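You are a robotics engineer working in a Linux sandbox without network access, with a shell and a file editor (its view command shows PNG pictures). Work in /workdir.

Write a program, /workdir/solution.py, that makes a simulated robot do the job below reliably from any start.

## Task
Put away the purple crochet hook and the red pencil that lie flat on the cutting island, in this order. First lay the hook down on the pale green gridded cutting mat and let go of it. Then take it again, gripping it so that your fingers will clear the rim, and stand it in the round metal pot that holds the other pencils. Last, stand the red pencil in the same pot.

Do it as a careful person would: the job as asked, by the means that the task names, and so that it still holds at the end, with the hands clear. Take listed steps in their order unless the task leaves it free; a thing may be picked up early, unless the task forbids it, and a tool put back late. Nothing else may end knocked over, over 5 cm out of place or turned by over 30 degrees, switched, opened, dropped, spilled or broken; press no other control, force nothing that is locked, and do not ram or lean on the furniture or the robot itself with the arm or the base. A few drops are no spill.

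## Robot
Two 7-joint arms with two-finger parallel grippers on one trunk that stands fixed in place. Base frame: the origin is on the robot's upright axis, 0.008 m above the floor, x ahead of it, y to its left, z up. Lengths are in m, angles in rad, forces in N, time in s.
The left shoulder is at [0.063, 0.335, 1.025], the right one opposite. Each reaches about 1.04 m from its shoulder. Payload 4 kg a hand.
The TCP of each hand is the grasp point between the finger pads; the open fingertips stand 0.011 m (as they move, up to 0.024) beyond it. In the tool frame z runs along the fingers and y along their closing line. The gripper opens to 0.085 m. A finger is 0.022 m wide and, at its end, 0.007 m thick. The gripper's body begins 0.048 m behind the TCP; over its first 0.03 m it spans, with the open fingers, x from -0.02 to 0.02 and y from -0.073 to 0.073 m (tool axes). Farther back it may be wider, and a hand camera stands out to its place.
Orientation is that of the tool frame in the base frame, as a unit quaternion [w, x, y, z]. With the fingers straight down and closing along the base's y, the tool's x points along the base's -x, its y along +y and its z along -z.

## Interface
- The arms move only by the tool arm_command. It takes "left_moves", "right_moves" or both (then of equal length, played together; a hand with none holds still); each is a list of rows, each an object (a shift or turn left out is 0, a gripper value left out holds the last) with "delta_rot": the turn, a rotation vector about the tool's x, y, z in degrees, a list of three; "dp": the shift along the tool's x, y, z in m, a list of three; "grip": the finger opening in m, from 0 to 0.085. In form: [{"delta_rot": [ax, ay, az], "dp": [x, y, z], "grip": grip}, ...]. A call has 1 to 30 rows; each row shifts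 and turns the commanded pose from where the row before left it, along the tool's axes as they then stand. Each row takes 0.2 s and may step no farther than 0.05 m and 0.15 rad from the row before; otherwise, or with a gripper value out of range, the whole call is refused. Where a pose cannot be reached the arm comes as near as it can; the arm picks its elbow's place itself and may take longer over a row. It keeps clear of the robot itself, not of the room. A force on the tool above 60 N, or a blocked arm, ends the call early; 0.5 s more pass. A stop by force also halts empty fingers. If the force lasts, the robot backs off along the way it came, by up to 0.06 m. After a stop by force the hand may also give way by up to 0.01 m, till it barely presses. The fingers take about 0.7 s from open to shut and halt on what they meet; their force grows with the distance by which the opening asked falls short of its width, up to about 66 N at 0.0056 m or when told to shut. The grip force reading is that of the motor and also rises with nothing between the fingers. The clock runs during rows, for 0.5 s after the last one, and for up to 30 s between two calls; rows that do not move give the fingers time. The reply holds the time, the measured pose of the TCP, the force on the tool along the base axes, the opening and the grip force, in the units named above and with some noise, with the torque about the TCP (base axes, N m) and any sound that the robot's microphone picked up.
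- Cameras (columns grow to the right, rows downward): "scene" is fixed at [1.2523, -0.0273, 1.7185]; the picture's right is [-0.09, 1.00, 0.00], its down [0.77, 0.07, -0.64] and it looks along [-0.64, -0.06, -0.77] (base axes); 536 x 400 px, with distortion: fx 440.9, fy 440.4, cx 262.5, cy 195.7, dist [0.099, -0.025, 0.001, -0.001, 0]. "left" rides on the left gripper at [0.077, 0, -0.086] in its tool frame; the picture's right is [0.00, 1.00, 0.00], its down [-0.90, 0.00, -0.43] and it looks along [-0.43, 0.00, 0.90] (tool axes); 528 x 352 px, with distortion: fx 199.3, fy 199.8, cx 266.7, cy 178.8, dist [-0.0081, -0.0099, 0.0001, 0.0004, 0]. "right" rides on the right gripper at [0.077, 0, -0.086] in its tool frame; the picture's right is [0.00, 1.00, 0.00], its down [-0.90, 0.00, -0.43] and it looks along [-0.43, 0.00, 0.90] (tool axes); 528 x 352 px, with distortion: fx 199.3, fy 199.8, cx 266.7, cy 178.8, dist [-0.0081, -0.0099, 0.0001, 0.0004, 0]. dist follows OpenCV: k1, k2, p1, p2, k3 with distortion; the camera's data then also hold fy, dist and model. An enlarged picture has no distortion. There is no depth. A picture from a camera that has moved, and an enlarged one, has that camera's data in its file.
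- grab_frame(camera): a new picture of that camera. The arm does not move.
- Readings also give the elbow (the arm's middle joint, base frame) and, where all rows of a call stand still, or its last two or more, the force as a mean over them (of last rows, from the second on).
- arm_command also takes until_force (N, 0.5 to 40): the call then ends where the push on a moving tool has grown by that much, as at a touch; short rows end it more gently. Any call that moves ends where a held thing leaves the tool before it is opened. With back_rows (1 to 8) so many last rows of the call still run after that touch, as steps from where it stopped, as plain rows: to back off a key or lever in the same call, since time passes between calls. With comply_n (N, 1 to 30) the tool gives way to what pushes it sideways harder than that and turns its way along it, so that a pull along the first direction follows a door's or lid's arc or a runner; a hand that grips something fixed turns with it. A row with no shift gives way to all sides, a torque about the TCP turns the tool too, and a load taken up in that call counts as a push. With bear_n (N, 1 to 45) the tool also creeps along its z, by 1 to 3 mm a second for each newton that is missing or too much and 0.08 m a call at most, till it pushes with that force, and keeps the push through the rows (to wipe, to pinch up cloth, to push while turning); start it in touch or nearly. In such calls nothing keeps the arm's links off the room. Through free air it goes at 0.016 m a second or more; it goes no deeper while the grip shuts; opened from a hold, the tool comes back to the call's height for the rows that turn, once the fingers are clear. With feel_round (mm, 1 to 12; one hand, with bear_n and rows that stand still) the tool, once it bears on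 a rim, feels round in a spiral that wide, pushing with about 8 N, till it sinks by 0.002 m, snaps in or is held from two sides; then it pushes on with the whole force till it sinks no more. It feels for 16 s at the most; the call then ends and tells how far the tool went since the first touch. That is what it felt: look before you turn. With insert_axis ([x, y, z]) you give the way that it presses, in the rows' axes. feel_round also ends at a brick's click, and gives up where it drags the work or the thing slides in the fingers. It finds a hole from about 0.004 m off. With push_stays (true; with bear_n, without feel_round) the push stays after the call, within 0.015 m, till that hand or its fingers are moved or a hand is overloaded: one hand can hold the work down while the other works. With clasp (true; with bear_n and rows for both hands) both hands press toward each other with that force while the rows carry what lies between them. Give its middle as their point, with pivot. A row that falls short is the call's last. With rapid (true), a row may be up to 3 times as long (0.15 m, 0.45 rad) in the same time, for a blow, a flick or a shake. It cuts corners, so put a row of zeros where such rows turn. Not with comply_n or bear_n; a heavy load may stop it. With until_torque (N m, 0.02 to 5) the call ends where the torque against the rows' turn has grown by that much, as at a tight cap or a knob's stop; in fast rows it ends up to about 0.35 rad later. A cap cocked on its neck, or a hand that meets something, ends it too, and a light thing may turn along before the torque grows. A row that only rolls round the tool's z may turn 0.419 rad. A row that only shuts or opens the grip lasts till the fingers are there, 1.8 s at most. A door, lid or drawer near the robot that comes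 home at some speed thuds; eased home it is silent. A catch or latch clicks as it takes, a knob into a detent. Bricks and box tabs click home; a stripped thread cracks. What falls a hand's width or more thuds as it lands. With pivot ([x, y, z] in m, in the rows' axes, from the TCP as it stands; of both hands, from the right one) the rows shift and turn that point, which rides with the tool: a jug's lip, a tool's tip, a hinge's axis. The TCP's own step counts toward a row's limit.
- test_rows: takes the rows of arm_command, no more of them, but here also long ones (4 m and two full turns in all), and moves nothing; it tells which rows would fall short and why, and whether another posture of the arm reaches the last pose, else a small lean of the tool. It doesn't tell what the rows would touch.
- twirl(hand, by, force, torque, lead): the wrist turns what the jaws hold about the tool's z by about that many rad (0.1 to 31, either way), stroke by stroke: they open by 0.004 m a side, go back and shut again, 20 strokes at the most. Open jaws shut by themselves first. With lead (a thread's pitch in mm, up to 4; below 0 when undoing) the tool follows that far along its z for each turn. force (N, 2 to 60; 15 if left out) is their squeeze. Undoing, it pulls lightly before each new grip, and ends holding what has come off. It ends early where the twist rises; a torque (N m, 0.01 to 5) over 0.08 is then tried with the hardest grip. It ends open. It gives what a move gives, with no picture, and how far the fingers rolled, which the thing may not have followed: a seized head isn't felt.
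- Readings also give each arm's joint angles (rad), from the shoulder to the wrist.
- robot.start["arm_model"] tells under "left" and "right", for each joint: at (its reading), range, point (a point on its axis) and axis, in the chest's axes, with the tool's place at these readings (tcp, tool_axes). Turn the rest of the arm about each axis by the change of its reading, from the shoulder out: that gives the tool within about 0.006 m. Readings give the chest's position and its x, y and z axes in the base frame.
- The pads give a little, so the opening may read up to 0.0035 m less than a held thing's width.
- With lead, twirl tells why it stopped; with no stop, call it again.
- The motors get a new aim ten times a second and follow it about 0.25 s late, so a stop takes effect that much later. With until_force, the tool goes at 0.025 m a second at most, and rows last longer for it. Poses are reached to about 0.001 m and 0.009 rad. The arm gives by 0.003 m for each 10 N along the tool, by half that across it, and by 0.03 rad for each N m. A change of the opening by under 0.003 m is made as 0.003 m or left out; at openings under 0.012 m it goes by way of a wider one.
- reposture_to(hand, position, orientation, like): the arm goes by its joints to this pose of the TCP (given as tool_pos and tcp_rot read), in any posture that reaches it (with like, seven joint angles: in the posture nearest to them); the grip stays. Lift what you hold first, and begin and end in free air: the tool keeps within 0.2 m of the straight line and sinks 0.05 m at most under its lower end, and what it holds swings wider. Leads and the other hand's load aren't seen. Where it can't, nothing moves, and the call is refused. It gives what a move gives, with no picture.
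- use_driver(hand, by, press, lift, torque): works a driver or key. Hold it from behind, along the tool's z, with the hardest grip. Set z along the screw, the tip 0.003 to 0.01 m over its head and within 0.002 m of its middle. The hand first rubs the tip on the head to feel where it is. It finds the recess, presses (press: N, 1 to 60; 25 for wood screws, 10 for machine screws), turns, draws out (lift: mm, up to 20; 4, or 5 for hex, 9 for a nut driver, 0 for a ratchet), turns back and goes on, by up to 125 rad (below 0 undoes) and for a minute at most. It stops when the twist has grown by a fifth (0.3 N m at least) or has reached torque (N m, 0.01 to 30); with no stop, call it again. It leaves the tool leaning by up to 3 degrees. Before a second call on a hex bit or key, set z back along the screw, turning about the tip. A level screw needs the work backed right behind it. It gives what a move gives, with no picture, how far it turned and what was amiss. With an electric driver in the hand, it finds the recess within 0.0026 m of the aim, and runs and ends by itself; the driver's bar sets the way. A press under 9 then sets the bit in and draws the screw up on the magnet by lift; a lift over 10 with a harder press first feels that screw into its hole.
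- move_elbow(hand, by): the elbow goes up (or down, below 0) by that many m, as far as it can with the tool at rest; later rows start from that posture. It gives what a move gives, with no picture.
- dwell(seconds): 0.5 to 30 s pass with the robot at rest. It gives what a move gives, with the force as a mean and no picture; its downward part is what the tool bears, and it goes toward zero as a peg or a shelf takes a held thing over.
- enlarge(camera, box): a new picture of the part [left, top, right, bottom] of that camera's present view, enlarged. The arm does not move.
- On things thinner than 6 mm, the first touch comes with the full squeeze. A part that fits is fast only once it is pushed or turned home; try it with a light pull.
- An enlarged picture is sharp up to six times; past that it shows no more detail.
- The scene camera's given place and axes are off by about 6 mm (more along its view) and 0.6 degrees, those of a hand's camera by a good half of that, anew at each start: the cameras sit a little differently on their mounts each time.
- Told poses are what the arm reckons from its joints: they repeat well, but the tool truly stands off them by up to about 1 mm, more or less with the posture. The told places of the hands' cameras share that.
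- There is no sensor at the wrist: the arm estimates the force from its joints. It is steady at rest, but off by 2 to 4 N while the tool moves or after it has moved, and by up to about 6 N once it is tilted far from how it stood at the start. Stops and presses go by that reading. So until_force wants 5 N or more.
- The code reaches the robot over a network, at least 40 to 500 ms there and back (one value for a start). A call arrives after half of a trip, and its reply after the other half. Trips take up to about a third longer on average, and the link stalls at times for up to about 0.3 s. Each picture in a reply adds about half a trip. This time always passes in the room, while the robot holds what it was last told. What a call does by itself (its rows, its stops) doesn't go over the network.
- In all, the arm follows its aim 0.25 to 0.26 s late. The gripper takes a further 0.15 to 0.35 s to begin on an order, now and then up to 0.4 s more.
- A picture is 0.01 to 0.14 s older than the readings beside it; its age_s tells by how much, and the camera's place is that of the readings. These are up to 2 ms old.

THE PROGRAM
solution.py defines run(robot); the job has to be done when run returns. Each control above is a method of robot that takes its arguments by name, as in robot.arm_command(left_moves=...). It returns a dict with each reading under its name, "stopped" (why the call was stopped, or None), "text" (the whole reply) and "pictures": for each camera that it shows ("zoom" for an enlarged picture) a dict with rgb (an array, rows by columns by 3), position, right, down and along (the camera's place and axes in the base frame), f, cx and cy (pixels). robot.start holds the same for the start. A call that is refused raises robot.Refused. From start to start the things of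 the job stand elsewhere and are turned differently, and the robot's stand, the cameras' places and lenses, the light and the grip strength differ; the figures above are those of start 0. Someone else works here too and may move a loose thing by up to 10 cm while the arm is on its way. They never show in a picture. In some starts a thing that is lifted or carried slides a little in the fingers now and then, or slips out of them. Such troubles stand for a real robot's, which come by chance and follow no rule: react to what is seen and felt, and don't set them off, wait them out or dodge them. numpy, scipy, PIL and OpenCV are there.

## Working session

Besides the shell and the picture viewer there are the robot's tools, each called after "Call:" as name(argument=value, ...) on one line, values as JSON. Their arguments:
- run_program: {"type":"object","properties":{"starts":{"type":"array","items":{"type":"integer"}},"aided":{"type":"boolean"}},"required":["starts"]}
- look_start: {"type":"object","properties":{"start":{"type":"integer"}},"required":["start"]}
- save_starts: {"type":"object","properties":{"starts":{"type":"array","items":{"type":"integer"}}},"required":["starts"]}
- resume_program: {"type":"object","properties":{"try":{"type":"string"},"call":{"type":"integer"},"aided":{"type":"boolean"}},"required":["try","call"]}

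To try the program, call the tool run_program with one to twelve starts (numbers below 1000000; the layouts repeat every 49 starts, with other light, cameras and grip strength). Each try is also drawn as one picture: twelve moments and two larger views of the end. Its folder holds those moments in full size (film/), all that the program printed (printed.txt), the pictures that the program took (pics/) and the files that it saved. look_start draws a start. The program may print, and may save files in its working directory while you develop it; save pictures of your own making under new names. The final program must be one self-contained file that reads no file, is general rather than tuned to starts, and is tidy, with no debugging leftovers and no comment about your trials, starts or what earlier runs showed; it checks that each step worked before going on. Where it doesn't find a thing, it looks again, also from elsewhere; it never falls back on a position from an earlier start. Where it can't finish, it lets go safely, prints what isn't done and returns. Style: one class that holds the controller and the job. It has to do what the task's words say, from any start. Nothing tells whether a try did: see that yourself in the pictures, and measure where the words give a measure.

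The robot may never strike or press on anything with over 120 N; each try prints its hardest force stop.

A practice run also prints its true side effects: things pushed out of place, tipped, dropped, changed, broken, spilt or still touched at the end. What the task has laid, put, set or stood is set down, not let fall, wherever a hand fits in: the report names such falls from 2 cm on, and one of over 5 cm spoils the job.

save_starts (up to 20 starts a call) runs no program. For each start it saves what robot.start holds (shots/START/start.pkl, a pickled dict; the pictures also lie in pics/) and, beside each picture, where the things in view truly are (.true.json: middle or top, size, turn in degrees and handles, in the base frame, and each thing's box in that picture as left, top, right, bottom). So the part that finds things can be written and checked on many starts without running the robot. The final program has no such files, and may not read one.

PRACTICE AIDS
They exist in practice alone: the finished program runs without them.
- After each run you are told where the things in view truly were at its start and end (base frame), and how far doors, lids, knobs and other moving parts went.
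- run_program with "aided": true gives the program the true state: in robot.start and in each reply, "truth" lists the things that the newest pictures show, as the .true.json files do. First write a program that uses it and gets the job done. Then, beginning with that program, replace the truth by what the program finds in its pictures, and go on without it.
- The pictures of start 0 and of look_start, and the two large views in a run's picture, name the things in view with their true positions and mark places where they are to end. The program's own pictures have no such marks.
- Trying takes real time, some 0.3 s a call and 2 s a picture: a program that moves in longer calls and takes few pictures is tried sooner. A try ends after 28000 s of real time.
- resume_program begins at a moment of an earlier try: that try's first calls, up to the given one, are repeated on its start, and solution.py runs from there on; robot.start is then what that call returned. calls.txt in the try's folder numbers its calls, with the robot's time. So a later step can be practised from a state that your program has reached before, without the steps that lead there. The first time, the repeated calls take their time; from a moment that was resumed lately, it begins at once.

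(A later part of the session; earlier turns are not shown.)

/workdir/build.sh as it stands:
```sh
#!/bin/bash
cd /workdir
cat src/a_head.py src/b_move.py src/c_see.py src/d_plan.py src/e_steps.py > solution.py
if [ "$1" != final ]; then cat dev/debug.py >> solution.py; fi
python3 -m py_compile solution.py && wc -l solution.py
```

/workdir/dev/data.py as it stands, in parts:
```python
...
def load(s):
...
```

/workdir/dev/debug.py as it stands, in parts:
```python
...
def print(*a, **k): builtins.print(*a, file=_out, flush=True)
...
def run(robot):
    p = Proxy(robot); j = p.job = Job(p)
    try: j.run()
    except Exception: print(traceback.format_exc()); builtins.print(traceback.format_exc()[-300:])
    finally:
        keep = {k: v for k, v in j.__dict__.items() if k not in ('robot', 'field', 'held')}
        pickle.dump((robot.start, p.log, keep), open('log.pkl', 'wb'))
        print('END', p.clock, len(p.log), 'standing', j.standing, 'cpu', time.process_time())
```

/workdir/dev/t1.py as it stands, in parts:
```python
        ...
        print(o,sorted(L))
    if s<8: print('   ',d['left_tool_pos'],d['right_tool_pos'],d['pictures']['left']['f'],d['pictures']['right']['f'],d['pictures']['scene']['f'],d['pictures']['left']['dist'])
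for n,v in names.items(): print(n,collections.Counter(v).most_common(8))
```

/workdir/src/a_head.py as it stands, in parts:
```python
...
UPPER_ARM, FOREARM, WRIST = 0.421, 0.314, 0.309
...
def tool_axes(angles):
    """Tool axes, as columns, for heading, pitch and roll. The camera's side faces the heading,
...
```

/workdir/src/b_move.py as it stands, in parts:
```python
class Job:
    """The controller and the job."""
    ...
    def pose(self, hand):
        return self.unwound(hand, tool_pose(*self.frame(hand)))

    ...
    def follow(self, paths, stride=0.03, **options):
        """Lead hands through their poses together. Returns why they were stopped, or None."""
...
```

Call:
run_program(starts=[17,0,5,6,8,9,10,11,12,13], aided=true)

```text
start 17: the program crashed; ended at 354 s after 197 calls; force stops 0; side effects: none; picture: runs/014_start17/film.png
truly, at the start (base frame, m): crochet hook middle [0.646, -0.146, 0.929], turned 82.0 degrees; cutting mat top [0.899, 0.011, 0.926], turned -95.0 degrees; pencil middle [0.51, -0.084, 0.928], turned -93.0 degrees; pencil middle [0.44, 0.012, 1.008], turned -95.0 degrees; pencil middle [0.418, -0.011, 1.011], turned -95.0 degrees; pencil middle [0.476, 0.01, 1.019], turned -95.0 degrees; pencil middle [0.442, -0.057, 1.014], turned -95.0 degrees; pencil middle [0.494, -0.017, 1.015], turned -95.0 degrees; pencil middle [0.463, -0.058, 1.01], turned -96.0 degrees; pencil pot middle [0.455, -0.023, 0.984], turned -95.0 degrees; pin box middle [0.561, -0.192, 0.936], turned -95.0 degrees; thread catcher middle [0.325, -0.134, 0.795], turned -95.0 degrees; pattern portfolio middle [0.566, 0.28, 0.968], turned -92.0 degrees; pattern portfolio middle [0.565, 0.271, 0.96], turned -80.0 degrees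; pattern portfolio middle [0.563, 0.272, 0.949], turned -91.0 degrees; pattern portfolio middle [0.567, 0.262, 0.93], turned -88.0 degrees
truly, at the end (base frame, m): crochet hook middle [0.471, -0.027, 0.994], turned 154.0 degrees; cutting mat top [0.899, 0.011, 0.926], turned -95.0 degrees; pencil pot top [0.456, -0.022, 0.928], turned -95.0 degrees; pencil middle [0.43, -0.041, 1.006], turned 103.0 degrees; pattern portfolio middle [0.566, 0.28, 0.968], turned -92.0 degrees; pattern portfolio middle [0.565, 0.271, 0.96], turned -80.0 degrees; pattern portfolio middle [0.563, 0.272, 0.949], turned -91.0 degrees; pattern portfolio middle [0.575, 0.277, 0.939], turned -80.0 degrees; pattern portfolio middle [0.567, 0.262, 0.93], turned -88.0 degrees
truly, parts that move: near island drawer slides from 0 (shut) to 312 (open) mm: 0 at the start, 0 to 0 on the way, 0 at the end
Traceback (most recent call last):
  File "solution.py", line 1307, in run
    pickle.dump((robot.start, p.log, keep), open('log.pkl', 'wb'))
    ~~~~~~~~~~~^^^^^^^^^^^^^^^^^^^^^^^^^^^^^^^^^^^^^^^^^^^^^^^^^^^
_pickle.PicklingError: Can't pickle <class '<run_path>.Grasp'>: import of module '<run_path>' failed

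start 0: the program crashed; ended at 412 s after 205 calls; force stops 0; side effects: none; picture: runs/014_start0/film.png
truly, at the start (base frame, m): crochet hook middle [0.707, -0.022, 0.927], turned 167.0 degrees; cutting mat top [0.787, -0.277, 0.925], turned -176.0 degrees; pencil pot top [0.69, 0.158, 0.926], turned -176.0 degrees; pencil middle [0.637, 0.094, 0.926], turned -174.0 degrees; thread tangle middle [0.544, -0.152, 0.929], turned -114.0 degrees; marking chalk middle [0.645, -0.228, 0.929], turned -156.0 degrees; pin box middle [0.538, 0.028, 0.934], turned -176.0 degrees; thread tangle middle [0.565, -0.411, 0.929], turned -112.0 degrees; thimble middle [0.636, -0.347, 0.936], turned -176.0 degrees; pencil middle [0.654, 0.165, 1.012], turned -177.0 degrees; pencil middle [0.656, 0.144, 1.009], turned -177.0 degrees; thread catcher middle [0.561, 0.269, 0.793], turned -176.0 degrees; pencil middle [0.701, 0.12, 1.014], turned -176.0 degrees; pencil middle [0.696, 0.196, 1.01], turned -176.0 degrees; pencil pot middle [0.69, 0.158, 0.982], turned -176.0 degrees; pencil middle [0.726, 0.141, 1.018], turned -176.0 degrees
truly, at the end (base frame, m): crochet hook middle [0.671, 0.181, 0.997], turned 39.0 degrees; cutting mat top [0.787, -0.277, 0.925], turned -176.0 degrees; pencil pot top [0.69, 0.158, 0.926], turned -176.0 degrees; pencil middle [0.681, 0.124, 1.004], turned -91.0 degrees; thread tangle middle [0.565, -0.411, 0.929], turned -112.0 degrees
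truly, parts that move: near island drawer slides from 0 (shut) to 312 (open) mm: 0 at the start, 0 to 0 on the way, 0 at the end
Traceback (most recent call last):
  File "solution.py", line 1307, in run
    pickle.dump((robot.start, p.log, keep), open('log.pkl', 'wb'))
    ~~~~~~~~~~~^^^^^^^^^^^^^^^^^^^^^^^^^^^^^^^^^^^^^^^^^^^^^^^^^^^
_pickle.PicklingError: Can't pickle <class '<run_path>.Grasp'>: import of module '<run_path>' failed

start 5: the program crashed; ended at 262 s after 139 calls; force stops 0; side effects: none; picture: runs/014_start5/film.png
truly, at the start (base frame, m): crochet hook middle [0.607, 0.002, 0.944], turned 70.0 degrees; cutting mat top [0.906, 0.0, 0.941], turned -95.0 degrees; pencil middle [0.516, -0.091, 0.942], turned -94.0 degrees; pencil middle [0.448, -0.065, 1.029], turned -95.0 degrees; pencil middle [0.47, -0.066, 1.025], turned -96.0 degrees; pencil middle [0.424, -0.018, 1.026], turned -95.0 degrees; pencil middle [0.447, 0.004, 1.022], turned -95.0 degrees; pencil middle [0.483, 0.003, 1.034], turned -95.0 degrees; pencil middle [0.5, -0.025, 1.03], turned -95.0 degrees; pencil pot middle [0.461, -0.03, 0.999], turned -95.0 degrees; thread catcher middle [0.331, -0.141, 0.81], turned -95.0 degrees; pattern portfolio middle [0.575, 0.271, 0.983], turned -93.0 degrees; pattern portfolio middle [0.574, 0.263, 0.975], turned -81.0 degrees; pattern portfolio middle [0.572, 0.264, 0.964], turned -91.0 degrees; pin box middle [0.566, -0.2, 0.951], turned -95.0 degrees; pattern portfolio middle [0.576, 0.253, 0.945], turned -88.0 degrees
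truly, at the end (base frame, m): crochet hook middle [0.437, -0.048, 1.015], turned -139.0 degrees; cutting mat top [0.906, 0.0, 0.941], turned -95.0 degrees; pencil pot top [0.461, -0.03, 0.943], turned -95.0 degrees; pencil middle [0.484, -0.051, 1.02], turned 164.0 degrees; pattern portfolio middle [0.575, 0.271, 0.983], turned -93.0 degrees; pattern portfolio middle [0.574, 0.263, 0.975], turned -81.0 degrees; pattern portfolio middle [0.572, 0.264, 0.964], turned -91.0 degrees; pattern portfolio middle [0.583, 0.268, 0.954], turned -80.0 degrees; pattern portfolio middle [0.576, 0.253, 0.945], turned -88.0 degrees; pencil middle [0.448, -0.066, 1.029], turned -88.0 degrees
truly, parts that move: near island drawer slides from 0 (shut) to 312 (open) mm: 0 at the start, 0 to 0 on the way, 0 at the end
Traceback (most recent call last):
  File "solution.py", line 1307, in run
    pickle.dump((robot.start, p.log, keep), open('log.pkl', 'wb'))
    ~~~~~~~~~~~^^^^^^^^^^^^^^^^^^^^^^^^^^^^^^^^^^^^^^^^^^^^^^^^^^^
_pickle.PicklingError: Can't pickle <class '<run_path>.Grasp'>: import of module '<run_path>' failed

start 6: the program crashed; ended at 298 s after 148 calls; force stops 0; side effects: none; picture: runs/014_start6/film.png
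truly, at the start (base frame, m): crochet hook middle [0.615, -0.093, 0.939], turned 85.0 degrees; cutting mat top [0.903, 0.038, 0.936], turned -96.0 degrees; pencil middle [0.513, -0.051, 0.937], turned -94.0 degrees; pencil middle [0.481, 0.044, 1.029], turned -95.0 degrees; pencil middle [0.444, 0.046, 1.017], turned -96.0 degrees; pencil middle [0.422, 0.023, 1.021], turned -96.0 degrees; pencil middle [0.498, 0.016, 1.025], turned -96.0 degrees; pencil middle [0.445, -0.024, 1.023], turned -96.0 degrees; pencil middle [0.467, -0.025, 1.02], turned -96.0 degrees; pencil pot middle [0.459, 0.011, 0.993], turned -96.0 degrees; pin box middle [0.563, -0.16, 0.946], turned -96.0 degrees; thread catcher middle [0.328, -0.098, 0.804], turned -96.0 degrees; pattern portfolio middle [0.573, 0.303, 0.969], turned -81.0 degrees; pattern portfolio middle [0.575, 0.312, 0.977], turned -93.0 degrees; pattern portfolio middle [0.571, 0.304, 0.958], turned -92.0 degrees; pattern portfolio middle [0.575, 0.294, 0.939], turned -89.0 degrees
truly, at the end (base frame, m): crochet hook middle [0.487, -0.005, 1.009], turned -120.0 degrees; cutting mat top [0.903, 0.038, 0.936], turned -96.0 degrees; pencil pot top [0.459, 0.011, 0.937], turned -96.0 degrees; pencil middle [0.428, 0.001, 1.015], turned 169.0 degrees; pattern portfolio middle [0.575, 0.312, 0.977], turned -93.0 degrees; pattern portfolio middle [0.573, 0.303, 0.969], turned -81.0 degrees; pattern portfolio middle [0.571, 0.304, 0.958], turned -92.0 degrees; pattern portfolio middle [0.583, 0.309, 0.948], turned -81.0 degrees; pattern portfolio middle [0.575, 0.294, 0.939], turned -89.0 degrees
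truly, parts that move: near island drawer slides from 0 (shut) to 312 (open) mm: 0 at the start, 0 to 0 on the way, 0 at the end
Traceback (most recent call last):
  File "solution.py", line 1307, in run
    pickle.dump((robot.start, p.log, keep), open('log.pkl', 'wb'))
    ~~~~~~~~~~~^^^^^^^^^^^^^^^^^^^^^^^^^^^^^^^^^^^^^^^^^^^^^^^^^^^
_pickle.PicklingError: Can't pickle <class '<run_path>.Grasp'>: import of module '<run_path>' failed

start 8: the program crashed; ended at 413 s after 217 calls; force stops 0; side effects: none; picture: runs/014_start8/film.png
truly, at the start (base frame, m): crochet hook middle [0.686, 0.008, 0.93], turned -33.0 degrees; cutting mat top [0.904, 0.083, 0.927], turned -85.0 degrees; pencil middle [0.537, -0.078, 0.929], turned -83.0 degrees; pencil middle [0.466, -0.065, 1.015], turned -85.0 degrees; pencil middle [0.434, -0.023, 1.012], turned -85.0 degrees; pencil middle [0.487, -0.062, 1.011], turned -85.0 degrees; pattern portfolio middle [0.529, 0.289, 0.969], turned -82.0 degrees; pattern portfolio middle [0.529, 0.28, 0.961], turned -70.0 degrees; pencil middle [0.451, 0.003, 1.009], turned -85.0 degrees; pattern portfolio middle [0.526, 0.281, 0.95], turned -81.0 degrees; pencil middle [0.487, 0.008, 1.02], turned -84.0 degrees; pencil pot middle [0.472, -0.028, 0.985], turned -85.0 degrees; pencil middle [0.51, -0.016, 1.016], turned -85.0 degrees; pattern portfolio middle [0.533, 0.272, 0.931], turned -78.0 degrees; pattern portfolio middle [0.537, 0.288, 0.94], turned -70.0 degrees; thread catcher middle [0.364, -0.161, 0.796], turned -85.0 degrees
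truly, at the end (base frame, m): crochet hook middle [0.455, -0.05, 0.999], turned 145.0 degrees; cutting mat top [0.904, 0.083, 0.927], turned -85.0 degrees; pencil pot top [0.472, -0.028, 0.929], turned -85.0 degrees; pencil middle [0.504, -0.035, 1.006], turned 72.0 degrees; pattern portfolio middle [0.529, 0.289, 0.969], turned -82.0 degrees; pattern portfolio middle [0.529, 0.28, 0.961], turned -70.0 degrees; pattern portfolio middle [0.526, 0.281, 0.95], turned -81.0 degrees; pattern portfolio middle [0.537, 0.288, 0.94], turned -70.0 degrees; pattern portfolio middle [0.533, 0.272, 0.931], turned -78.0 degrees
Traceback (most recent call last):
  File "solution.py", line 1307, in run
    pickle.dump((robot.start, p.log, keep), open('log.pkl', 'wb'))
    ~~~~~~~~~~~^^^^^^^^^^^^^^^^^^^^^^^^^^^^^^^^^^^^^^^^^^^^^^^^^^^
_pickle.PicklingError: Can't pickle <class '<run_path>.Grasp'>: import of module '<run_path>' failed

start 9: the program crashed; ended at 300 s after 159 calls; force stops 0; side effects: none; picture: runs/014_start9/film.png
truly, at the start (base frame, m): crochet hook middle [0.774, 0.06, 0.942], turned -177.0 degrees; cutting mat top [0.804, -0.215, 0.939], turned -175.0 degrees; pencil pot top [0.696, 0.217, 0.94], turned -175.0 degrees; pencil middle [0.645, 0.153, 0.94], turned -174.0 degrees; thread tangle middle [0.557, -0.096, 0.944], turned -113.0 degrees; marking chalk middle [0.66, -0.169, 0.943], turned -155.0 degrees; pin box middle [0.547, 0.084, 0.949], turned -175.0 degrees; thread tangle middle [0.585, -0.354, 0.944], turned -111.0 degrees; thimble middle [0.654, -0.288, 0.95], turned -175.0 degrees; pencil middle [0.66, 0.224, 1.026], turned -175.0 degrees; pencil middle [0.663, 0.203, 1.023], turned -176.0 degrees; thread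 catcher middle [0.565, 0.326, 0.807], turned -175.0 degrees; cutting mat middle [0.804, -0.215, 0.938], turned -175.0 degrees; near island drawer middle [0.672, -0.115, 0.78], slid to 0.0 (shut 0.0, open 0.312); pencil middle [0.701, 0.256, 1.024], turned -175.0 degrees; pencil middle [0.708, 0.18, 1.028], turned -175.0 degrees
truly, at the end (base frame, m): crochet hook middle [0.677, 0.242, 1.012], turned -139.0 degrees; cutting mat top [0.804, -0.215, 0.939], turned -175.0 degrees; pencil pot top [0.696, 0.217, 0.94], turned -175.0 degrees; pencil middle [0.685, 0.187, 1.018], turned 150.0 degrees; thread tangle middle [0.585, -0.354, 0.944], turned -111.0 degrees
truly, parts that move: near island drawer slides from 0 (shut) to 312 (open) mm: 0 at the start, 0 to 0 on the way, 0 at the end
Traceback (most recent call last):
  File "solution.py", line 1307, in run
    pickle.dump((robot.start, p.log, keep), open('log.pkl', 'wb'))
    ~~~~~~~~~~~^^^^^^^^^^^^^^^^^^^^^^^^^^^^^^^^^^^^^^^^^^^^^^^^^^^
_pickle.PicklingError: Can't pickle <class '<run_path>.Grasp'>: import of module '<run_path>' failed

start 10: the program crashed; ended at 287 s after 147 calls; force stops 0; side effects: none; picture: runs/014_start10/film.png
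truly, at the start (base frame, m): crochet hook middle [0.61, 0.017, 0.928], turned 91.0 degrees; cutting mat top [0.794, -0.174, 0.925], turned -174.0 degrees; pencil pot top [0.697, 0.29, 0.927], turned -166.0 degrees; pencil middle [0.628, 0.19, 0.927], turned -174.0 degrees; pin box middle [0.53, 0.119, 0.953], turned 6.0 degrees; thread tangle middle [0.545, -0.061, 0.93], turned -111.0 degrees; thread tangle middle [0.578, -0.319, 0.93], turned -109.0 degrees; marking chalk middle [0.649, -0.132, 0.93], turned -154.0 degrees; pencil middle [0.661, 0.291, 1.013], turned -166.0 degrees; thread catcher middle [0.542, 0.361, 0.794], turned -174.0 degrees; pencil middle [0.667, 0.27, 1.009], turned -166.0 degrees; thimble middle [0.646, -0.251, 0.937], turned -174.0 degrees; pencil middle [0.696, 0.329, 1.01], turned -166.0 degrees; pencil middle [0.716, 0.255, 1.014], turned -166.0 degrees
truly, at the end (base frame, m): crochet hook middle [0.68, 0.316, 0.999], turned -16.0 degrees; cutting mat top [0.794, -0.174, 0.925], turned -174.0 degrees; pencil pot top [0.697, 0.29, 0.927], turned -166.0 degrees; pencil middle [0.692, 0.258, 1.005], turned 160.0 degrees; thread tangle middle [0.578, -0.319, 0.93], turned -109.0 degrees; pencil middle [0.66, 0.291, 1.013], turned -166.0 degrees; thread catcher middle [0.542, 0.361, 0.794], turned -174.0 degrees
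truly, parts that move: near island drawer slides from 0 (shut) to 312 (open) mm: 0 at the start, 0 to 0 on the way, 0 at the end
Traceback (most recent call last):
  File "solution.py", line 1307, in run
    pickle.dump((robot.start, p.log, keep), open('log.pkl', 'wb'))
    ~~~~~~~~~~~^^^^^^^^^^^^^^^^^^^^^^^^^^^^^^^^^^^^^^^^^^^^^^^^^^^
_pickle.PicklingError: Can't pickle <class '<run_path>.Grasp'>: import of module '<run_path>' failed

start 11: the program crashed; ended at 300 s after 143 calls; force stops 0; side effects: none; picture: runs/014_start11/film.png
truly, at the start (base frame, m): crochet hook middle [0.72, -0.149, 0.932], turned 4.0 degrees; cutting mat top [0.927, 0.028, 0.929], turned -88.0 degrees; pencil middle [0.544, -0.12, 0.93], turned -91.0 degrees; pencil middle [0.475, -0.097, 1.016], turned -93.0 degrees; pencil middle [0.496, -0.097, 1.013], turned -94.0 degrees; pencil middle [0.449, -0.051, 1.014], turned -93.0 degrees; pencil middle [0.525, -0.055, 1.018], turned -93.0 degrees; pencil middle [0.47, -0.027, 1.01], turned -93.0 degrees; pencil pot middle [0.486, -0.062, 0.986], turned -93.0 degrees; pencil middle [0.507, -0.028, 1.022], turned -93.0 degrees; thread catcher middle [0.361, -0.177, 0.797], turned -93.0 degrees; pin box middle [0.599, -0.227, 0.956], turned 87.0 degrees; pattern portfolio middle [0.588, 0.245, 0.97], turned -90.0 degrees; pattern portfolio middle [0.587, 0.236, 0.962], turned -78.0 degrees; pattern portfolio middle [0.584, 0.237, 0.951], turned -89.0 degrees; pattern portfolio middle [0.589, 0.227, 0.932], turned -86.0 degrees
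truly, at the end (base frame, m): crochet hook middle [0.511, -0.072, 1.0], turned -104.0 degrees; cutting mat top [0.927, 0.028, 0.929], turned -88.0 degrees; pencil pot top [0.486, -0.062, 0.93], turned -93.0 degrees; pencil middle [0.461, -0.081, 1.008], turned 123.0 degrees; pattern portfolio middle [0.588, 0.245, 0.97], turned -90.0 degrees; pencil middle [0.473, -0.095, 1.016], turned -91.0 degrees; pattern portfolio middle [0.587, 0.236, 0.962], turned -78.0 degrees; pattern portfolio middle [0.584, 0.237, 0.951], turned -89.0 degrees; pencil middle [0.496, -0.097, 1.013], turned -90.0 degrees; thread catcher middle [0.361, -0.177, 0.797], turned -93.0 degrees
truly, parts that move: near island drawer slides from 0 (shut) to 312 (open) mm: 0 at the start, 0 to 0 on the way, 0 at the end
Traceback (most recent call last):
  File "solution.py", line 1307, in run
    pickle.dump((robot.start, p.log, keep), open('log.pkl', 'wb'))
    ~~~~~~~~~~~^^^^^^^^^^^^^^^^^^^^^^^^^^^^^^^^^^^^^^^^^^^^^^^^^^^
_pickle.PicklingError: Can't pickle <class '<run_path>.Grasp'>: import of module '<run_path>' failed

start 12: the program crashed; ended at 264 s after 139 calls; force stops 0; side effects: none; picture: runs/014_start12/film.png
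truly, at the start (base frame, m): crochet hook middle [0.718, -0.071, 0.931], turned 11.0 degrees; cutting mat top [0.92, -0.007, 0.928], turned -94.0 degrees; pencil middle [0.532, -0.109, 0.93], turned -92.0 degrees; pencil middle [0.46, -0.015, 1.009], turned -94.0 degrees; pencil middle [0.439, -0.038, 1.013], turned -94.0 degrees; pencil middle [0.497, -0.015, 1.021], turned -94.0 degrees; pencil middle [0.464, -0.084, 1.016], turned -94.0 degrees; pencil middle [0.515, -0.043, 1.017], turned -94.0 degrees; pencil middle [0.485, -0.084, 1.012], turned -94.0 degrees; pencil pot middle [0.476, -0.049, 0.986], turned -94.0 degrees; thread catcher middle [0.349, -0.163, 0.797], turned -94.0 degrees; pattern portfolio middle [0.582, 0.256, 0.97], turned -91.0 degrees; pattern portfolio middle [0.581, 0.247, 0.962], turned -79.0 degrees; pattern portfolio middle [0.578, 0.248, 0.951], turned -90.0 degrees; pattern portfolio middle [0.583, 0.238, 0.932], turned -87.0 degrees; pattern portfolio middle [0.59, 0.253, 0.941], turned -79.0 degrees
truly, at the end (base frame, m): crochet hook middle [0.45, -0.065, 1.001], turned -57.0 degrees; cutting mat top [0.92, -0.007, 0.928], turned -94.0 degrees; pencil pot top [0.476, -0.049, 0.93], turned -94.0 degrees; pencil middle [0.499, -0.071, 1.008], turned -168.0 degrees; pattern portfolio middle [0.582, 0.256, 0.97], turned -91.0 degrees; pattern portfolio middle [0.581, 0.247, 0.962], turned -79.0 degrees; pattern portfolio middle [0.578, 0.248, 0.951], turned -90.0 degrees; pencil middle [0.464, -0.084, 1.016], turned -94.0 degrees; pattern portfolio middle [0.59, 0.253, 0.941], turned -79.0 degrees
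truly, parts that move: near island drawer slides from 0 (shut) to 312 (open) mm: 0 at the start, 0 to 0 on the way, 0 at the end
Traceback (most recent call last):
  File "solution.py", line 1307, in run
    pickle.dump((robot.start, p.log, keep), open('log.pkl', 'wb'))
    ~~~~~~~~~~~^^^^^^^^^^^^^^^^^^^^^^^^^^^^^^^^^^^^^^^^^^^^^^^^^^^
_pickle.PicklingError: Can't pickle <class '<run_path>.Grasp'>: import of module '<run_path>' failed

start 13: the program crashed; ended at 284 s after 145 calls; force stops 0; side effects: none; picture: runs/014_start13/film.png
truly, at the start (base frame, m): crochet hook middle [0.65, -0.06, 0.93], turned 103.0 degrees; cutting mat top [0.749, -0.27, 0.927], turned 178.0 degrees; pencil pot top [0.695, 0.172, 0.928], turned 178.0 degrees; pencil middle [0.636, 0.114, 0.928], turned 179.0 degrees; pin box middle [0.53, 0.058, 0.937], turned 178.0 degrees; pencil middle [0.66, 0.183, 1.015], turned 178.0 degrees; pencil middle [0.66, 0.162, 1.011], turned 177.0 degrees; thread catcher middle [0.578, 0.296, 0.795], turned 178.0 degrees; pencil middle [0.705, 0.21, 1.012], turned 178.0 degrees; pencil middle [0.702, 0.134, 1.016], turned 178.0 degrees; pencil pot middle [0.695, 0.172, 0.984], turned 178.0 degrees; thread tangle middle [0.519, -0.122, 0.932], turned -120.0 degrees; pencil middle [0.729, 0.189, 1.008], turned 178.0 degrees; pencil middle [0.729, 0.152, 1.02], turned 178.0 degrees; marking chalk middle [0.612, -0.207, 0.931], turned -162.0 degrees; thread tangle middle [0.514, -0.382, 0.932], turned -118.0 degrees
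truly, at the end (base frame, m): crochet hook middle [0.678, 0.198, 1.0], turned -141.0 degrees; cutting mat top [0.749, -0.27, 0.927], turned 178.0 degrees; pencil pot top [0.695, 0.172, 0.928], turned 178.0 degrees; pencil middle [0.679, 0.145, 1.006], turned 150.0 degrees; thread tangle middle [0.514, -0.382, 0.932], turned -118.0 degrees; thimble middle [0.592, -0.324, 0.938], turned 178.0 degrees
truly, parts that move: near island drawer slides from 0 (shut) to 312 (open) mm: 0 at the start, 0 to 0 on the way, 0 at the end
Traceback (most recent call last):
  File "solution.py", line 1307, in run
    pickle.dump((robot.start, p.log, keep), open('log.pkl', 'wb'))
    ~~~~~~~~~~~^^^^^^^^^^^^^^^^^^^^^^^^^^^^^^^^^^^^^^^^^^^^^^^^^^^
_pickle.PicklingError: Can't pickle <class '<run_path>.Grasp'>: import of module '<run_path>' failed
```

```bash
cd /workdir && sed -i "s/('robot', 'field', 'held')/('robot', 'field', 'held', 'taken')/" dev/debug.py && ./build.sh && for d in runs/014_*; do echo "== $d $(grep -c choose_grasp $d/dbg.txt) picks"; grep '!!\|MOVED\|Traceback\|Error\|Not done\|measure_hold' $d/dbg.txt | cut -c1-190 | head -14; grep FINAL $d/dbg.txt | tail -2 | tr '\n' ' '; echo; done
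```

```text
1308 solution.py
== runs/014_start0 6 picks
[68 143] !! /stand/travel: stopped in row 13 (left hand): the held thing left the tool; the commanded pose is now the measured one (np.float64(0.9944444444444445), np.float32(0.32231015))
[98 196] !! /pick: stopped in row 4 (left hand): the held thing left the tool; the commanded pose is now the measured one (np.float64(0.9944444444444445), np.float32(0.35764864))
[129 253] measure_hold hook True [3.44 1.26 0.47] true swing 2.8
[129 253] !! /stand: the hook has turned in the fingers (np.float64(3.4377467707849108), np.float32(1.2584825), np.float64(0.4677409845239976))
[133 256] measure_hold hook True [3.67 1.25 0.47] true swing 2.6
[186 370] measure_hold pencil True [1.83 1.12 0.49] true swing 0.9
   FINAL hook [-19.  23.  15.] span 0.143 73    FINAL pencil [ -9. -34.  22.] span 0.157 15 
== runs/014_start10 4 picks
[74 146] measure_hold hook True [0.92 0.43 0.49] true swing -0.6
[127 250] measure_hold pencil True [1.38 0.86 0.5 ] true swing -0.4
   FINAL hook [-17.  26.  16.] span 0.144 78    FINAL pencil [ -5. -32.  22.] span 0.156 15 
== runs/014_start11 4 picks
[71 152] measure_hold hook True [1.83 1.07 0.44] true swing -0.2
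[122 260] measure_hold pencil True [1.38 1.02 0.46] true swing -0.5
   FINAL hook [ 25. -10.  14.] span 0.14 68    FINAL pencil [-25. -19.  22.] span 0.156 16 
== runs/014_start12 4 picks
[69 133] measure_hold hook True [2.06 1.05 0.48] true swing 0.2
[120 229] measure_hold pencil True [2.06 1.15 0.5 ] true swing 0.5
   FINAL hook [-26. -16.  15.] span 0.143 107    FINAL pencil [ 23. -22.  22.] span 0.158 15 
== runs/014_start13 4 picks
[71 139] measure_hold hook True [1.83 1.   0.48] true swing -0.1
[127 250] measure_hold pencil True [2.06 1.02 0.48] true swing -1.6
   FINAL hook [-17.  26.  16.] span 0.144 106    FINAL pencil [-16. -27.  22.] span 0.156 17 
== runs/014_start17 7 picks
[44 84] !! /pick: stopped in row 4 (right hand): the held thing left the tool; the commanded pose is now the measured one (np.float64(0.9944444444444445), np.float32(0.008126818))
[86 152] !! /stand/travel: stopped in row 7 (right hand): the held thing left the tool; the commanded pose is now the measured one (np.float64(0.9944444444444445), np.float32(0.3201229))
[131 225] measure_hold hook True [1.38 1.14 0.44] true swing -0.5
[178 321] measure_hold pencil True [2.52 1.2  0.45] true swing 1.4
   FINAL hook [15. -5. 10.] span 0.132 90    FINAL pencil [-26. -19.  22.] span 0.157 15 
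== runs/014_start5 4 picks
[72 138] measure_hold hook True [1.6  1.14 0.47] true swing -0.2
[120 228] measure_hold pencil True [1.6  1.03 0.48] true swing 1.2
   FINAL hook [-24. -18.  16.] span 0.144 90    FINAL pencil [ 23. -21.  21.] span 0.157 17 
== runs/014_start6 4 picks
[66 137] measure_hold hook True [0.46 1.1  0.46] true swing 0.1
[123 259] measure_hold pencil True [4.58 1.01 0.48] true swing 4.3
[123 259] !! /stand: the pencil has turned in the fingers (np.float64(4.583662361046558), np.float32(1.0148618), np.float64(0.4810117182840828))
[128 262] measure_hold pencil True [4.58 1.03 0.48] true swing 3.6
   FINAL hook [ 28. -16.  16.] span 0.144 75    FINAL pencil [-31. -10.  22.] span 0.157 16 
== runs/014_start8 7 picks
[56 117] MOVED crochet hook [0.78, -0.031, 0.933] 5.0 -> [0.768, -0.003, 0.933] 4.0 0 /pick/travel
[57 117] !! /pick/confirm: the hook is not where it was expected None
[81 164] !! /pick: stopped in row 4 (left hand): the held thing left the tool; the commanded pose is now the measured one (np.float64(0.9944444444444445), np.float32(0.42450652))
[136 265] measure_hold hook True [2.98 0.96 0.5 ] true swing 3.0
[136 265] !! /stand: the hook has turned in the fingers (np.float64(2.9793805346802515), np.float32(0.95971984), np.float64(0.49759270488352014))
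[141 269] measure_hold hook True [3.21 0.95 0.5 ] true swing 3.5
[195 371] measure_hold pencil True [0.69 1.21 0.5 ] true swing -0.8
   FINAL hook [-17. -22.  14.] span 0.141 70    FINAL pencil [32. -7. 21.] span 0.155 17 
== runs/014_start9 9 picks
[74 137] measure_hold hook True [0.69 1.07 0.42] true swing 0.0
[97 177] !! /pick/travel: the right arm has no way to its goal right hand would fall short: row 10, 11, 12 (row 10: joint 7 at its end (1 is at the shoulder); short by 0.03 m and 0.122 rad; 
[100 177] !! /pick/travel: the right arm has no way to its goal right hand would fall short: row 10, 11, 12 (row 10: joint 7 at its end (1 is at the shoulder); short by 0.019 m and 0.07 rad;
[103 177] !! /pick/travel: the right arm has no way to its goal right hand would fall short: row 9, 10, 11, 12 (row 9: joint 6, 7 at its end (1 is at the shoulder); short by 0.048 m and 0.14
[106 177] !! /pick/travel: the right arm has no way to its goal right hand would fall short: row 11, 12 (row 11: joint 7 at its end (1 is at the shoulder); short by 0.05 m and 0.244 rad; ano
[109 177] !! /pick/travel: the right arm has no way to its goal right hand would fall short: row 9, 10, 11 (row 9: joint 7 at its end (1 is at the shoulder); short by 0.046 m and 0.157 rad; 
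[141 267] measure_hold pencil True [2.06 1.08 0.42] true swing -1.0
   FINAL hook [-19.  25.  16.] span 0.143 106    FINAL pencil [-11. -30.  22.] span 0.156 15 
```

```bash
cd /workdir && for s in 0 17 8; do echo "== $s"; grep -v "find_pot\|find_pencils\|FINAL\|find_standing" runs/014_start$s/dbg.txt | cut -c1-165 | sed -n '3,26p'; done
```

```text
== 0
[32 67] choose_grasp hook right reach 0.050 turn 180 pitch 30 roll 0 [ 0.1 14.3]
[40 86] confirm hook [ 0.7233  0.0485  0.9262 -1.7999  0.    ] [0.99 0.36] err al 0.6 ac -0.2 z -0.8 an -0.1
[42 91] touch True [ 0.712 -0.003  0.948  1.334  0.524  0.001] F[-0.2, 1.3, 0.3]
[47 100] check_hold hook w0.0121 centre err al -0.7 ac -4.1 y 0.6
[49 104] touch True [ 0.772 -0.146  0.956  0.121  0.523 -0.003] F[-0.1, -0.1, 1.0]
[53 108] confirm hook [ 0.8243 -0.138   0.9292 -3.0245  0.    ] [0.99 0.32] err al 1.1 ac -0.6 z -0.8 an -0.3
[53 108] choose_grasp hook left reach 0.132 turn 180 pitch 50 roll 0 [0.1 4.9]
[61 130] confirm hook [ 0.829  -0.1388  0.9292 -3.0274  0.    ] [0.99 0.32] err al -3.4 ac 0.6 z -0.8 an -0.5
[63 135] touch True [ 0.686 -0.155  0.95   0.116  0.866  0.001] F[2.3, -0.1, 0.2]
[68 143] !! /stand/travel: stopped in row 13 (left hand): the held thing left the tool; the commanded pose is now the measured one (np.float64(0.9944444444444445), n
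stopped in row 13 (left hand): the held thing left the tool; the commanded pose is now the measured one
[85 169] find_rod hook [ 0.7264 -0.0079  0.9262 -2.6137  0.    ] [4.   4.   0.99 0.13] err al -0.8 ac 2.0 z -0.8 an -179.8
[85 169] choose_grasp hook left reach 0.132 turn 180 pitch 40 roll 0 [0.9 7.2]
[93 187] confirm hook [ 0.7293 -0.0088  0.9262 -2.6174  0.    ] [0.99 0.36] err al 1.3 ac 0.0 z -0.8 an -180.0
[95 192] touch True [ 0.609 -0.078  0.948  0.528  0.698  0.   ] F[0.7, -0.6, 0.6]
[98 196] !! /pick: stopped in row 4 (left hand): the held thing left the tool; the commanded pose is now the measured one (np.float64(0.9944444444444445), np.float32
stopped in row 4 (left hand): the held thing left the tool; the commanded pose is now the measured one
[112 216] find_rod hook [ 0.725  -0.0076  0.9262 -2.625   0.    ] [4.   4.   0.99 0.09] err al -0.6 ac 1.9 z -0.8 an -179.4
[112 216] choose_grasp hook left reach 0.132 turn 180 pitch 40 roll 0 [0.9 7.2]
[118 233] confirm hook [ 0.728  -0.0088  0.9262 -2.6298  0.    ] [0.99 0.37] err al 1.4 ac -0.2 z -0.8 an -179.7
[120 238] touch True [ 0.607 -0.077  0.948  0.503  0.698  0.   ] F[0.5, 0.4, -0.3]
[129 253] measure_hold hook True [3.44 1.26 0.47] true swing 2.8
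[129 253] check_hold hook w0.0059 centre err al -0.1 ac -2.9 y -1.3
[129 253] !! /stand: the hook has turned in the fingers (np.float64(3.4377467707849108), np.float32(1.2584825), np.float64(0.4677409845239976))
== 17
[34 62] choose_grasp hook right reach 0.014 turn 180 pitch 40 roll 0 [ 3.6 13.8]
[39 76] confirm hook [ 0.7174 -0.154   0.9276  3.0138  0.    ] [0.99 0.01] err al 1.2 ac -1.1 z -1.4 an 0.7
[41 81] touch True [ 0.697 -0.152  0.949 -0.125  0.708 -0.002] F[2.7, 0.2, 2.1]
[44 84] !! /pick: stopped in row 4 (right hand): the held thing left the tool; the commanded pose is now the measured one (np.float64(0.9944444444444445), np.float32
stopped in row 4 (right hand): the held thing left the tool; the commanded pose is now the measured one
[56 95] find_rod hook [ 0.7184 -0.1421  0.9276 -3.0965  0.    ] [4.   4.   0.99 0.14] err al 3.4 ac -3.8 z -2.4 an 0.6
[56 95] choose_grasp hook right reach 0.014 turn 180 pitch 30 roll 0 [ 3.5 17.7]
[60 108] confirm hook [ 0.7201 -0.145   0.9276 -3.1013  0.    ] [0.99 0.55] err al 1.8 ac -1.1 z -2.4 an 0.3
[62 112] touch True [ 0.704 -0.146  0.95   0.037  0.524 -0.   ] F[0.7, -0.3, 2.1]
[67 120] check_hold hook w0.0119 centre err al -0.9 ac -3.4 y 0.3
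[69 124] touch True [0.774 0.012 0.958 1.327 0.512 0.179] F[-1.1, -0.4, 3.1]
[74 128] confirm hook [ 0.7826  0.0266  0.9306 -1.8095  0.    ] [0.99 0.49] err al 0.5 ac -0.6 z -1.4 an 0.3
[74 128] choose_grasp hook right reach 0.132 turn 180 pitch 50 roll 0 [0.2 4.5]
[79 141] confirm hook [ 0.7827  0.0297  0.9306 -1.8079  0.    ] [0.99 0.32] err al -2.5 ac -1.1 z -1.4 an 0.4
[81 145] touch True [ 0.749 -0.11   0.952  1.334  0.872  0.001] F[-0.7, 0.0, 3.5]
[86 152] !! /stand/travel: stopped in row 7 (right hand): the held thing left the tool; the commanded pose is now the measured one (np.float64(0.9944444444444445), n
stopped in row 7 (right hand): the held thing left the tool; the commanded pose is now the measured one
[98 164] find_rod hook [ 0.6878 -0.0706  0.9276 -1.8517  0.    ] [4.   4.   0.99 0.55] err al -3.2 ac 2.5 z -2.4 an -90.1
[98 164] choose_grasp hook right reach 0.050 turn 180 pitch 20 roll 0 [ 0.1 14. ]
[102 177] confirm hook [ 0.6892 -0.0746  0.9276 -1.8566  0.    ] [0.99 0.39] err al -1.1 ac -1.0 z -2.4 an -90.4
[105 182] touch True [ 0.676 -0.121  0.95   1.287  0.359  0.   ] F[-0.7, 0.2, 1.5]
[110 188] check_hold hook w0.0109 centre err al -1.2 ac 0.1 y 0.1
[112 192] touch True [ 0.668  0.004  0.951  1.252  0.35  -0.   ] F[-2.2, -0.4, 1.0]
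[116 195] confirm hook [ 0.6823  0.0495  0.9276 -1.9017  0.    ] [0.99 0.31] err al -1.2 ac -1.0 z -2.4 an -90.0
== 8
[32 62] choose_grasp hook right reach 0.050 turn 0 pitch 50 roll 0 [ 0.1 17.1]
[37 75] confirm hook [ 0.6469 -0.0504  0.932   0.9872  0.    ] [0.99 0.72] err al 2.7 ac 0.4 z 2.0 an -0.4
[39 80] touch True [ 0.669 -0.018  0.949  0.984  0.882 -0.001] F[-1.9, -0.4, 2.0]
[44 87] check_hold hook w0.0120 centre err al -3.4 ac 1.0 y -0.3
[46 92] touch True [ 0.779 -0.062  0.954  1.647  0.882  0.181] F[-2.2, 0.4, 1.3]
[50 96] confirm hook [ 0.785  -0.1008  0.935   1.6453  0.    ] [0.99 0.33] err al 3.0 ac 0.2 z 2.0 an -0.7
[50 96] choose_grasp hook left reach 0.132 turn 180 pitch 60 roll 0 [0.4 3.4]
[56 117] MOVED crochet hook [0.78, -0.031, 0.933] 5.0 -> [0.768, -0.003, 0.933] 4.0 0 /pick/travel
[57 117] !! /pick/confirm: the hook is not where it was expected None
the hook is not where it was expected
[69 136] find_rod hook [ 0.7757 -0.0721  0.935   1.64    0.    ] [4.   4.   0.99 0.12] err al 3.5 ac -2.9 z 2.0 an -0.0
[69 136] choose_grasp hook left reach 0.132 turn 180 pitch 50 roll 0 [2.5 3. ]
[76 155] confirm hook [ 0.7737 -0.0768  0.935   1.6465  0.    ] [0.99 0.42] err al -1.0 ac -0.1 z 2.0 an 0.3
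[78 160] touch True [ 0.763  0.066  0.952 -1.492  0.877 -0.001] F[-4.0, -0.4, 1.6]
[81 164] !! /pick: stopped in row 4 (left hand): the held thing left the tool; the commanded pose is now the measured one (np.float64(0.9944444444444445), np.float32
stopped in row 4 (left hand): the held thing left the tool; the commanded pose is now the measured one
[96 182] find_rod hook [ 0.7724 -0.0701  0.935   1.5096  0.    ] [4.   4.   0.98 0.22] err al 0.9 ac -1.8 z 2.0 an 0.5
[96 182] choose_grasp hook right reach 0.050 turn 0 pitch 60 roll 0 [ 0.7 19. ]
[104 204] confirm hook [ 0.7695 -0.0684  0.935   1.4982  0.    ] [0.99 0.39] err al 2.3 ac 0.4 z 2.0 an -0.2
[106 209] touch True [ 0.772 -0.034  0.95   1.497  1.053  0.003] F[-1.9, 0.6, 2.8]
[112 216] check_hold hook w0.0120 centre err al -3.5 ac 1.7 y -0.5
[114 220] touch True [ 0.772 -0.03   0.952  1.661  1.046  0.179] F[-2.4, 0.6, 0.7]
[118 224] confirm hook [ 0.7779 -0.0653  0.935   1.6524  0.    ] [0.99 0.31] err al 3.5 ac -0.2 z 2.0 an -0.3
[118 224] choose_grasp hook left reach 0.132 turn 180 pitch 50 roll 0 [1.5 3. ]
```

```bash
cd /workdir && grep -v "find_pot\|find_pencils\|FINAL\|find_standing\|^the " runs/014_start9/dbg.txt | cut -c1-330 | sed -n '14,32p'; python3 -c "
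import pickle,numpy as np
s=pickle.load(open('runs/012_start1/log.pkl','rb'))[0]
m=s['arm_model']['right']
for k in m: print(k,np.round(m[k],3).tolist())
"
```

```text
[76 147] touch True [ 0.667  0.253  1.077  2.276 -0.83   0.   ] F[0.3, -0.5, 0.8] dz 0.2
[90 166] choose_grasp pencil right reach 0.075 turn 0 pitch 50 roll 0 [ 0.2 14.9]
[97 177] !! /pick/travel: the right arm has no way to its goal right hand would fall short: row 10, 11, 12 (row 10: joint 7 at its end (1 is at the shoulder); short by 0.03 m and 0.122 rad; another posture of the arm reaches the last pose)
[97 177] choose_grasp pencil right reach 0.040 turn 0 pitch 30 roll 0 [ 0.5 15.2]
[100 177] !! /pick/travel: the right arm has no way to its goal right hand would fall short: row 10, 11, 12 (row 10: joint 7 at its end (1 is at the shoulder); short by 0.019 m and 0.07 rad; another posture of the arm reaches the last pose)
[100 177] choose_grasp pencil right reach 0.075 turn 0 pitch 40 roll 0 [ 1.4 14.7]
[103 177] !! /pick/travel: the right arm has no way to its goal right hand would fall short: row 9, 10, 11, 12 (row 9: joint 6, 7 at its end (1 is at the shoulder); short by 0.048 m and 0.14 rad; another posture of the arm reaches the last pose)
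[103 177] choose_grasp pencil right reach 0.040 turn 0 pitch 60 roll 0 [ 0.2 14.8]
[106 177] !! /pick/travel: the right arm has no way to its goal right hand would fall short: row 11, 12 (row 11: joint 7 at its end (1 is at the shoulder); short by 0.05 m and 0.244 rad; another posture of the arm reaches the last pose)
[106 177] choose_grasp pencil right reach 0.014 turn 0 pitch 40 roll 0 [ 0.5 15.5]
[109 177] !! /pick/travel: the right arm has no way to its goal right hand would fall short: row 9, 10, 11 (row 9: joint 7 at its end (1 is at the shoulder); short by 0.046 m and 0.157 rad; another posture of the arm reaches the last pose)
[109 177] choose_grasp pencil left reach 0.014 turn 180 pitch 20 roll 0 [ 1.6 14.4]
[114 217] confirm pencil [0.654  0.0733 0.9374 1.6802 0.    ] [0.87 0.05] err al -0.2 ac -0.2 z -2.6 an 0.3
[116 221] touch True [ 0.653  0.085  0.962 -1.468  0.356  0.001] F[1.5, -2.3, 2.2]
[121 232] check_hold pencil w0.0089 centre err al 1.5 ac 0.1 y 1.9
[123 236] touch True [0.715 0.084 0.964 0.87  0.35  0.001] F[-2.2, -1.3, 0.2]
[127 240] confirm pencil [ 0.7235  0.0932  0.9374 -2.275   0.    ] [ 0.9  -0.06] err al -1.5 ac -1.6 z -2.6 an -0.4
[127 240] choose_grasp pencil left reach 0.138 turn 180 pitch 60 roll 0 [0.9 3.2]
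[131 249] confirm pencil [ 0.728   0.0985  0.9374 -2.2534  0.    ] [1.   1.04] err al -8.5 ac 0.1 z -2.6 an 0.9
at [0.689, -0.018, 0.202, 1.331, 0.003, 1.83, 2.654]
range [[-3.054, 3.054], [-2.199, 2.199], [-3.054, 3.054], [0.035, 2.531], [-3.054, 3.054], [-2.042, 2.042], [-3.054, 3.054]]
point [[0.06, -0.33, -0.128], [0.063, -0.334, 0.0], [0.064, -0.342, 0.21], [0.059, -0.338, 0.421], [0.234, -0.239, 0.474], [0.324, -0.191, 0.501], [0.324, -0.191, 0.333]]
axis [[0.0, 0.0, 1.0], [-0.635, 0.772, 0.0], [0.014, 0.012, -1.0], [-0.467, 0.884, 0.004], [-0.856, -0.451, -0.254], [-0.466, 0.884, 0.001], [0.002, 0.0, 1.0]]Traceback (most recent call last):
  File "<string>", line 5, in <module>
    for k in m: print(k,np.round(m[k],3).tolist())
                        ~~~~~~~~^^^^^^^^
    return _wrapfunc(a, 'round', decimals=decimals, out=out)
    return _wrapit(obj, method, *args, **kwds)
    result = getattr(arr, method)(*args, **kwds)
numpy._core._exceptions._UFuncOutputCastingError: Cannot cast ufunc 'multiply' output from dtype('float64') to dtype('bool') with casting rule 'same_kind'
```

```bash
cd /workdir && cat > dev/flip.py <<'EOF'
import pickle,sys,numpy as np
np.set_printoptions(precision=2,suppress=True,linewidth=200)
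for d in sys.argv[1:]:
    start,log,keep=pickle.load(open(d+'/log.pkl','rb')); print(d); last={}
    for i,(n,k,r,tag) in enumerate(log,1):
        if n=='test_rows' and 'every row is' not in r['text']: print('    ',i,tag[-22:],r['text'][:110]); continue
        for h in ('left','right'):
            q=r.get(h+'_joint angles')
            if q is None: continue
            q=np.array(q); odd=q[5]<0 or abs(q[4])>2.2 or abs(q[2])>2
            if odd!=last.get(h,False): print('  ',i,h,tag[-22:],q,'odd' if odd else 'ok')
            last[h]=odd
EOF
python3 dev/flip.py runs/012_* | cut -c1-170
```

```text
runs/012_start1
runs/012_start17
   92 right /lay/travel [-2.23 -1.   -2.09  0.7  -0.62  1.68  1.75] odd
   111 right /stand/travel [-0.38 -0.45 -1.04  1.69  0.26  0.88  2.  ] ok
runs/012_start19
runs/012_start2
   46 right /lay/travel [-0.06  0.59 -0.64  1.98 -0.96 -0.75  0.89] odd
     91 /pick/travel right hand would fall short: row 10, 11 (row 10: joint 7 at its end (1 is at the shoulder); short by 0.062 m a
     92 /pick/travel right hand would fall short: row 10, 11 (row 10: joint 7 at its end (1 is at the shoulder); short by 0.058 m a
     93 /pick/travel right hand would fall short: row 9, 10, 11 (row 9: joint 7 at its end (1 is at the shoulder); short by 0.02 m 
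     102 /lay/travel right hand would fall short: row 10, 11, 12, 13 (row 10: joint 6, 7 at its end (1 is at the shoulder); short b
     103 /lay/travel right hand would fall short: row 10, 11, 12, 13 (row 10: joint 6, 7 at its end (1 is at the shoulder); short b
     104 /lay/travel right hand would fall short: row 10, 11, 12, 13 (row 10: joint 6, 7 at its end (1 is at the shoulder); short b
runs/012_start22
   17 right /survey [-1.57  0.29 -2.33  1.51  0.5   1.5  -0.7 ] odd
   23 right /inspect_pot/travel [-2.12 -0.27 -1.89  1.3  -0.47  1.18  0.37] ok
   28 right /inspect_pot [-2.49 -0.52 -2.04  0.96 -0.71  1.33  0.39] odd
     105 /stand/travel right hand would fall short: row 16 (row 16: joint 1, 6 at its end (1 is at the shoulder); short by 0.008 m an
     106 /stand/travel right hand would fall short: row 17 (row 17: joint 1, 6 at its end (1 is at the shoulder); short by 0.014 m an
     107 /stand/travel right hand would fall short: row 18 (row 18: joint 1, 6 at its end (1 is at the shoulder); short by 0.011 m an
   114 right /stand/travel [-3.   -0.71 -1.92  0.71 -1.68  1.91 -1.86] ok
   134 right /pick/travel [-2.92 -1.15 -2.14  0.24 -1.12  1.55  0.73] odd
   152 right /pick/travel [-1.65 -0.27 -0.75  1.32 -0.36  1.88  0.77] ok
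   178 right /pick [-2.23 -1.22 -2.    0.71 -1.45  0.79  0.58] odd
   182 right /pick [-2.24 -1.2  -1.98  0.66 -1.43  0.84  0.52] ok
runs/012_start3
   17 right /survey [-1.66  0.28 -2.37  1.52  0.47  1.48 -0.67] odd
   111 right /pick/travel [-0.07  1.45 -1.68  0.36  0.61  1.48  1.33] ok
runs/012_start4
runs/012_start7
   131 left /pick/travel [ 1.86  0.23  2.66  1.33 -0.26  1.86  0.7 ] odd
   160 left /inspect_pot [ 2.    0.33  1.92  1.48 -0.6   1.24  0.5 ] ok
   162 left /inspect_pot [ 2.3   0.47  2.21  1.57 -0.65  1.31  0.47] odd
```

```bash
cd /workdir && python3 - <<'EOF'
import pickle,numpy as np
start,log,keep=pickle.load(open('runs/012_start2/log.pkl','rb'))
for i in (43,46,50,56,60,88,90): 
    r=log[i-1][2]; print(i,log[i-1][0],log[i-1][3],r.get('right_joint angles'),r.get('right_tool_pos'),r.get('right_elbow'))
EOF
cat src/a_head.py src/b_move.py > solution.py; cat >> solution.py <<'EOF'

def run(robot):
    j=Job(robot); h='right'; np.set_printoptions(precision=2,suppress=True)
    def show(t): print(t,j.reading['clock'],j.reading['right_joint angles'],j.pose(h),j.reading.get('stopped'))
    show('start')
    for pitch in (0.2,0.7,1.0,1.3,1.5):
        span=j.span(h,j.pose(h)); p=j.pose(h).copy(); p[4]=pitch
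        p[:3]=j.shoulders[h]+span+WRIST*tool_axes(p[3:])[:,2]
        j.follow({h:p}); show('at %s'%pitch)
        try:
            j.reading=robot.reposture_to(hand=h,position=j.reading['right_tool_pos'],orientation=j.reading['right_tcp_rot'],like=[0,0,0,1.3,0,1.7,0])
            show('done'); print(j.reading['text'][:200])
            if j.reading['right_joint angles'][5]>0: break
        except robot.Refused as e: print('refused',e)
EOF
```

```text
43 arm_command /pick [-0.241, 1.456, -1.503, 0.508, 0.436, 1.347, 1.358] [0.7729, -0.0885, 0.9542] [0.4621, -0.4409, 1.0799]
46 arm_command /lay/travel [-0.061, 0.593, -0.639, 1.976, -0.96, -0.752, 0.887] [0.69, -0.1834, 0.9911] [0.2919, -0.3509, 1.3759]
50 arm_command /lay [-0.049, 0.668, -0.627, 2.007, -0.859, -0.817, 0.789] [0.6893, -0.1838, 0.9576] [0.3171, -0.3491, 1.357]
56 arm_command /pick/travel [-1.63, 0.545, -2.306, 1.312, -2.562, -1.979, 2.717] [0.3216, -0.4205, 1.2604] [0.031, -0.543, 1.3869]
60 enlarge /pick/confirm None None None
88 arm_command /pick/travel [-1.627, 0.546, -2.306, 1.312, -2.559, -1.981, 2.714] [0.3216, -0.4205, 1.2604] [0.0319, -0.5431, 1.387]
90 arm_command /pick/travel [-1.627, 0.546, -2.306, 1.312, -2.559, -1.981, 2.714] [0.3216, -0.4205, 1.2604] [0.0319, -0.5431, 1.387]
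```

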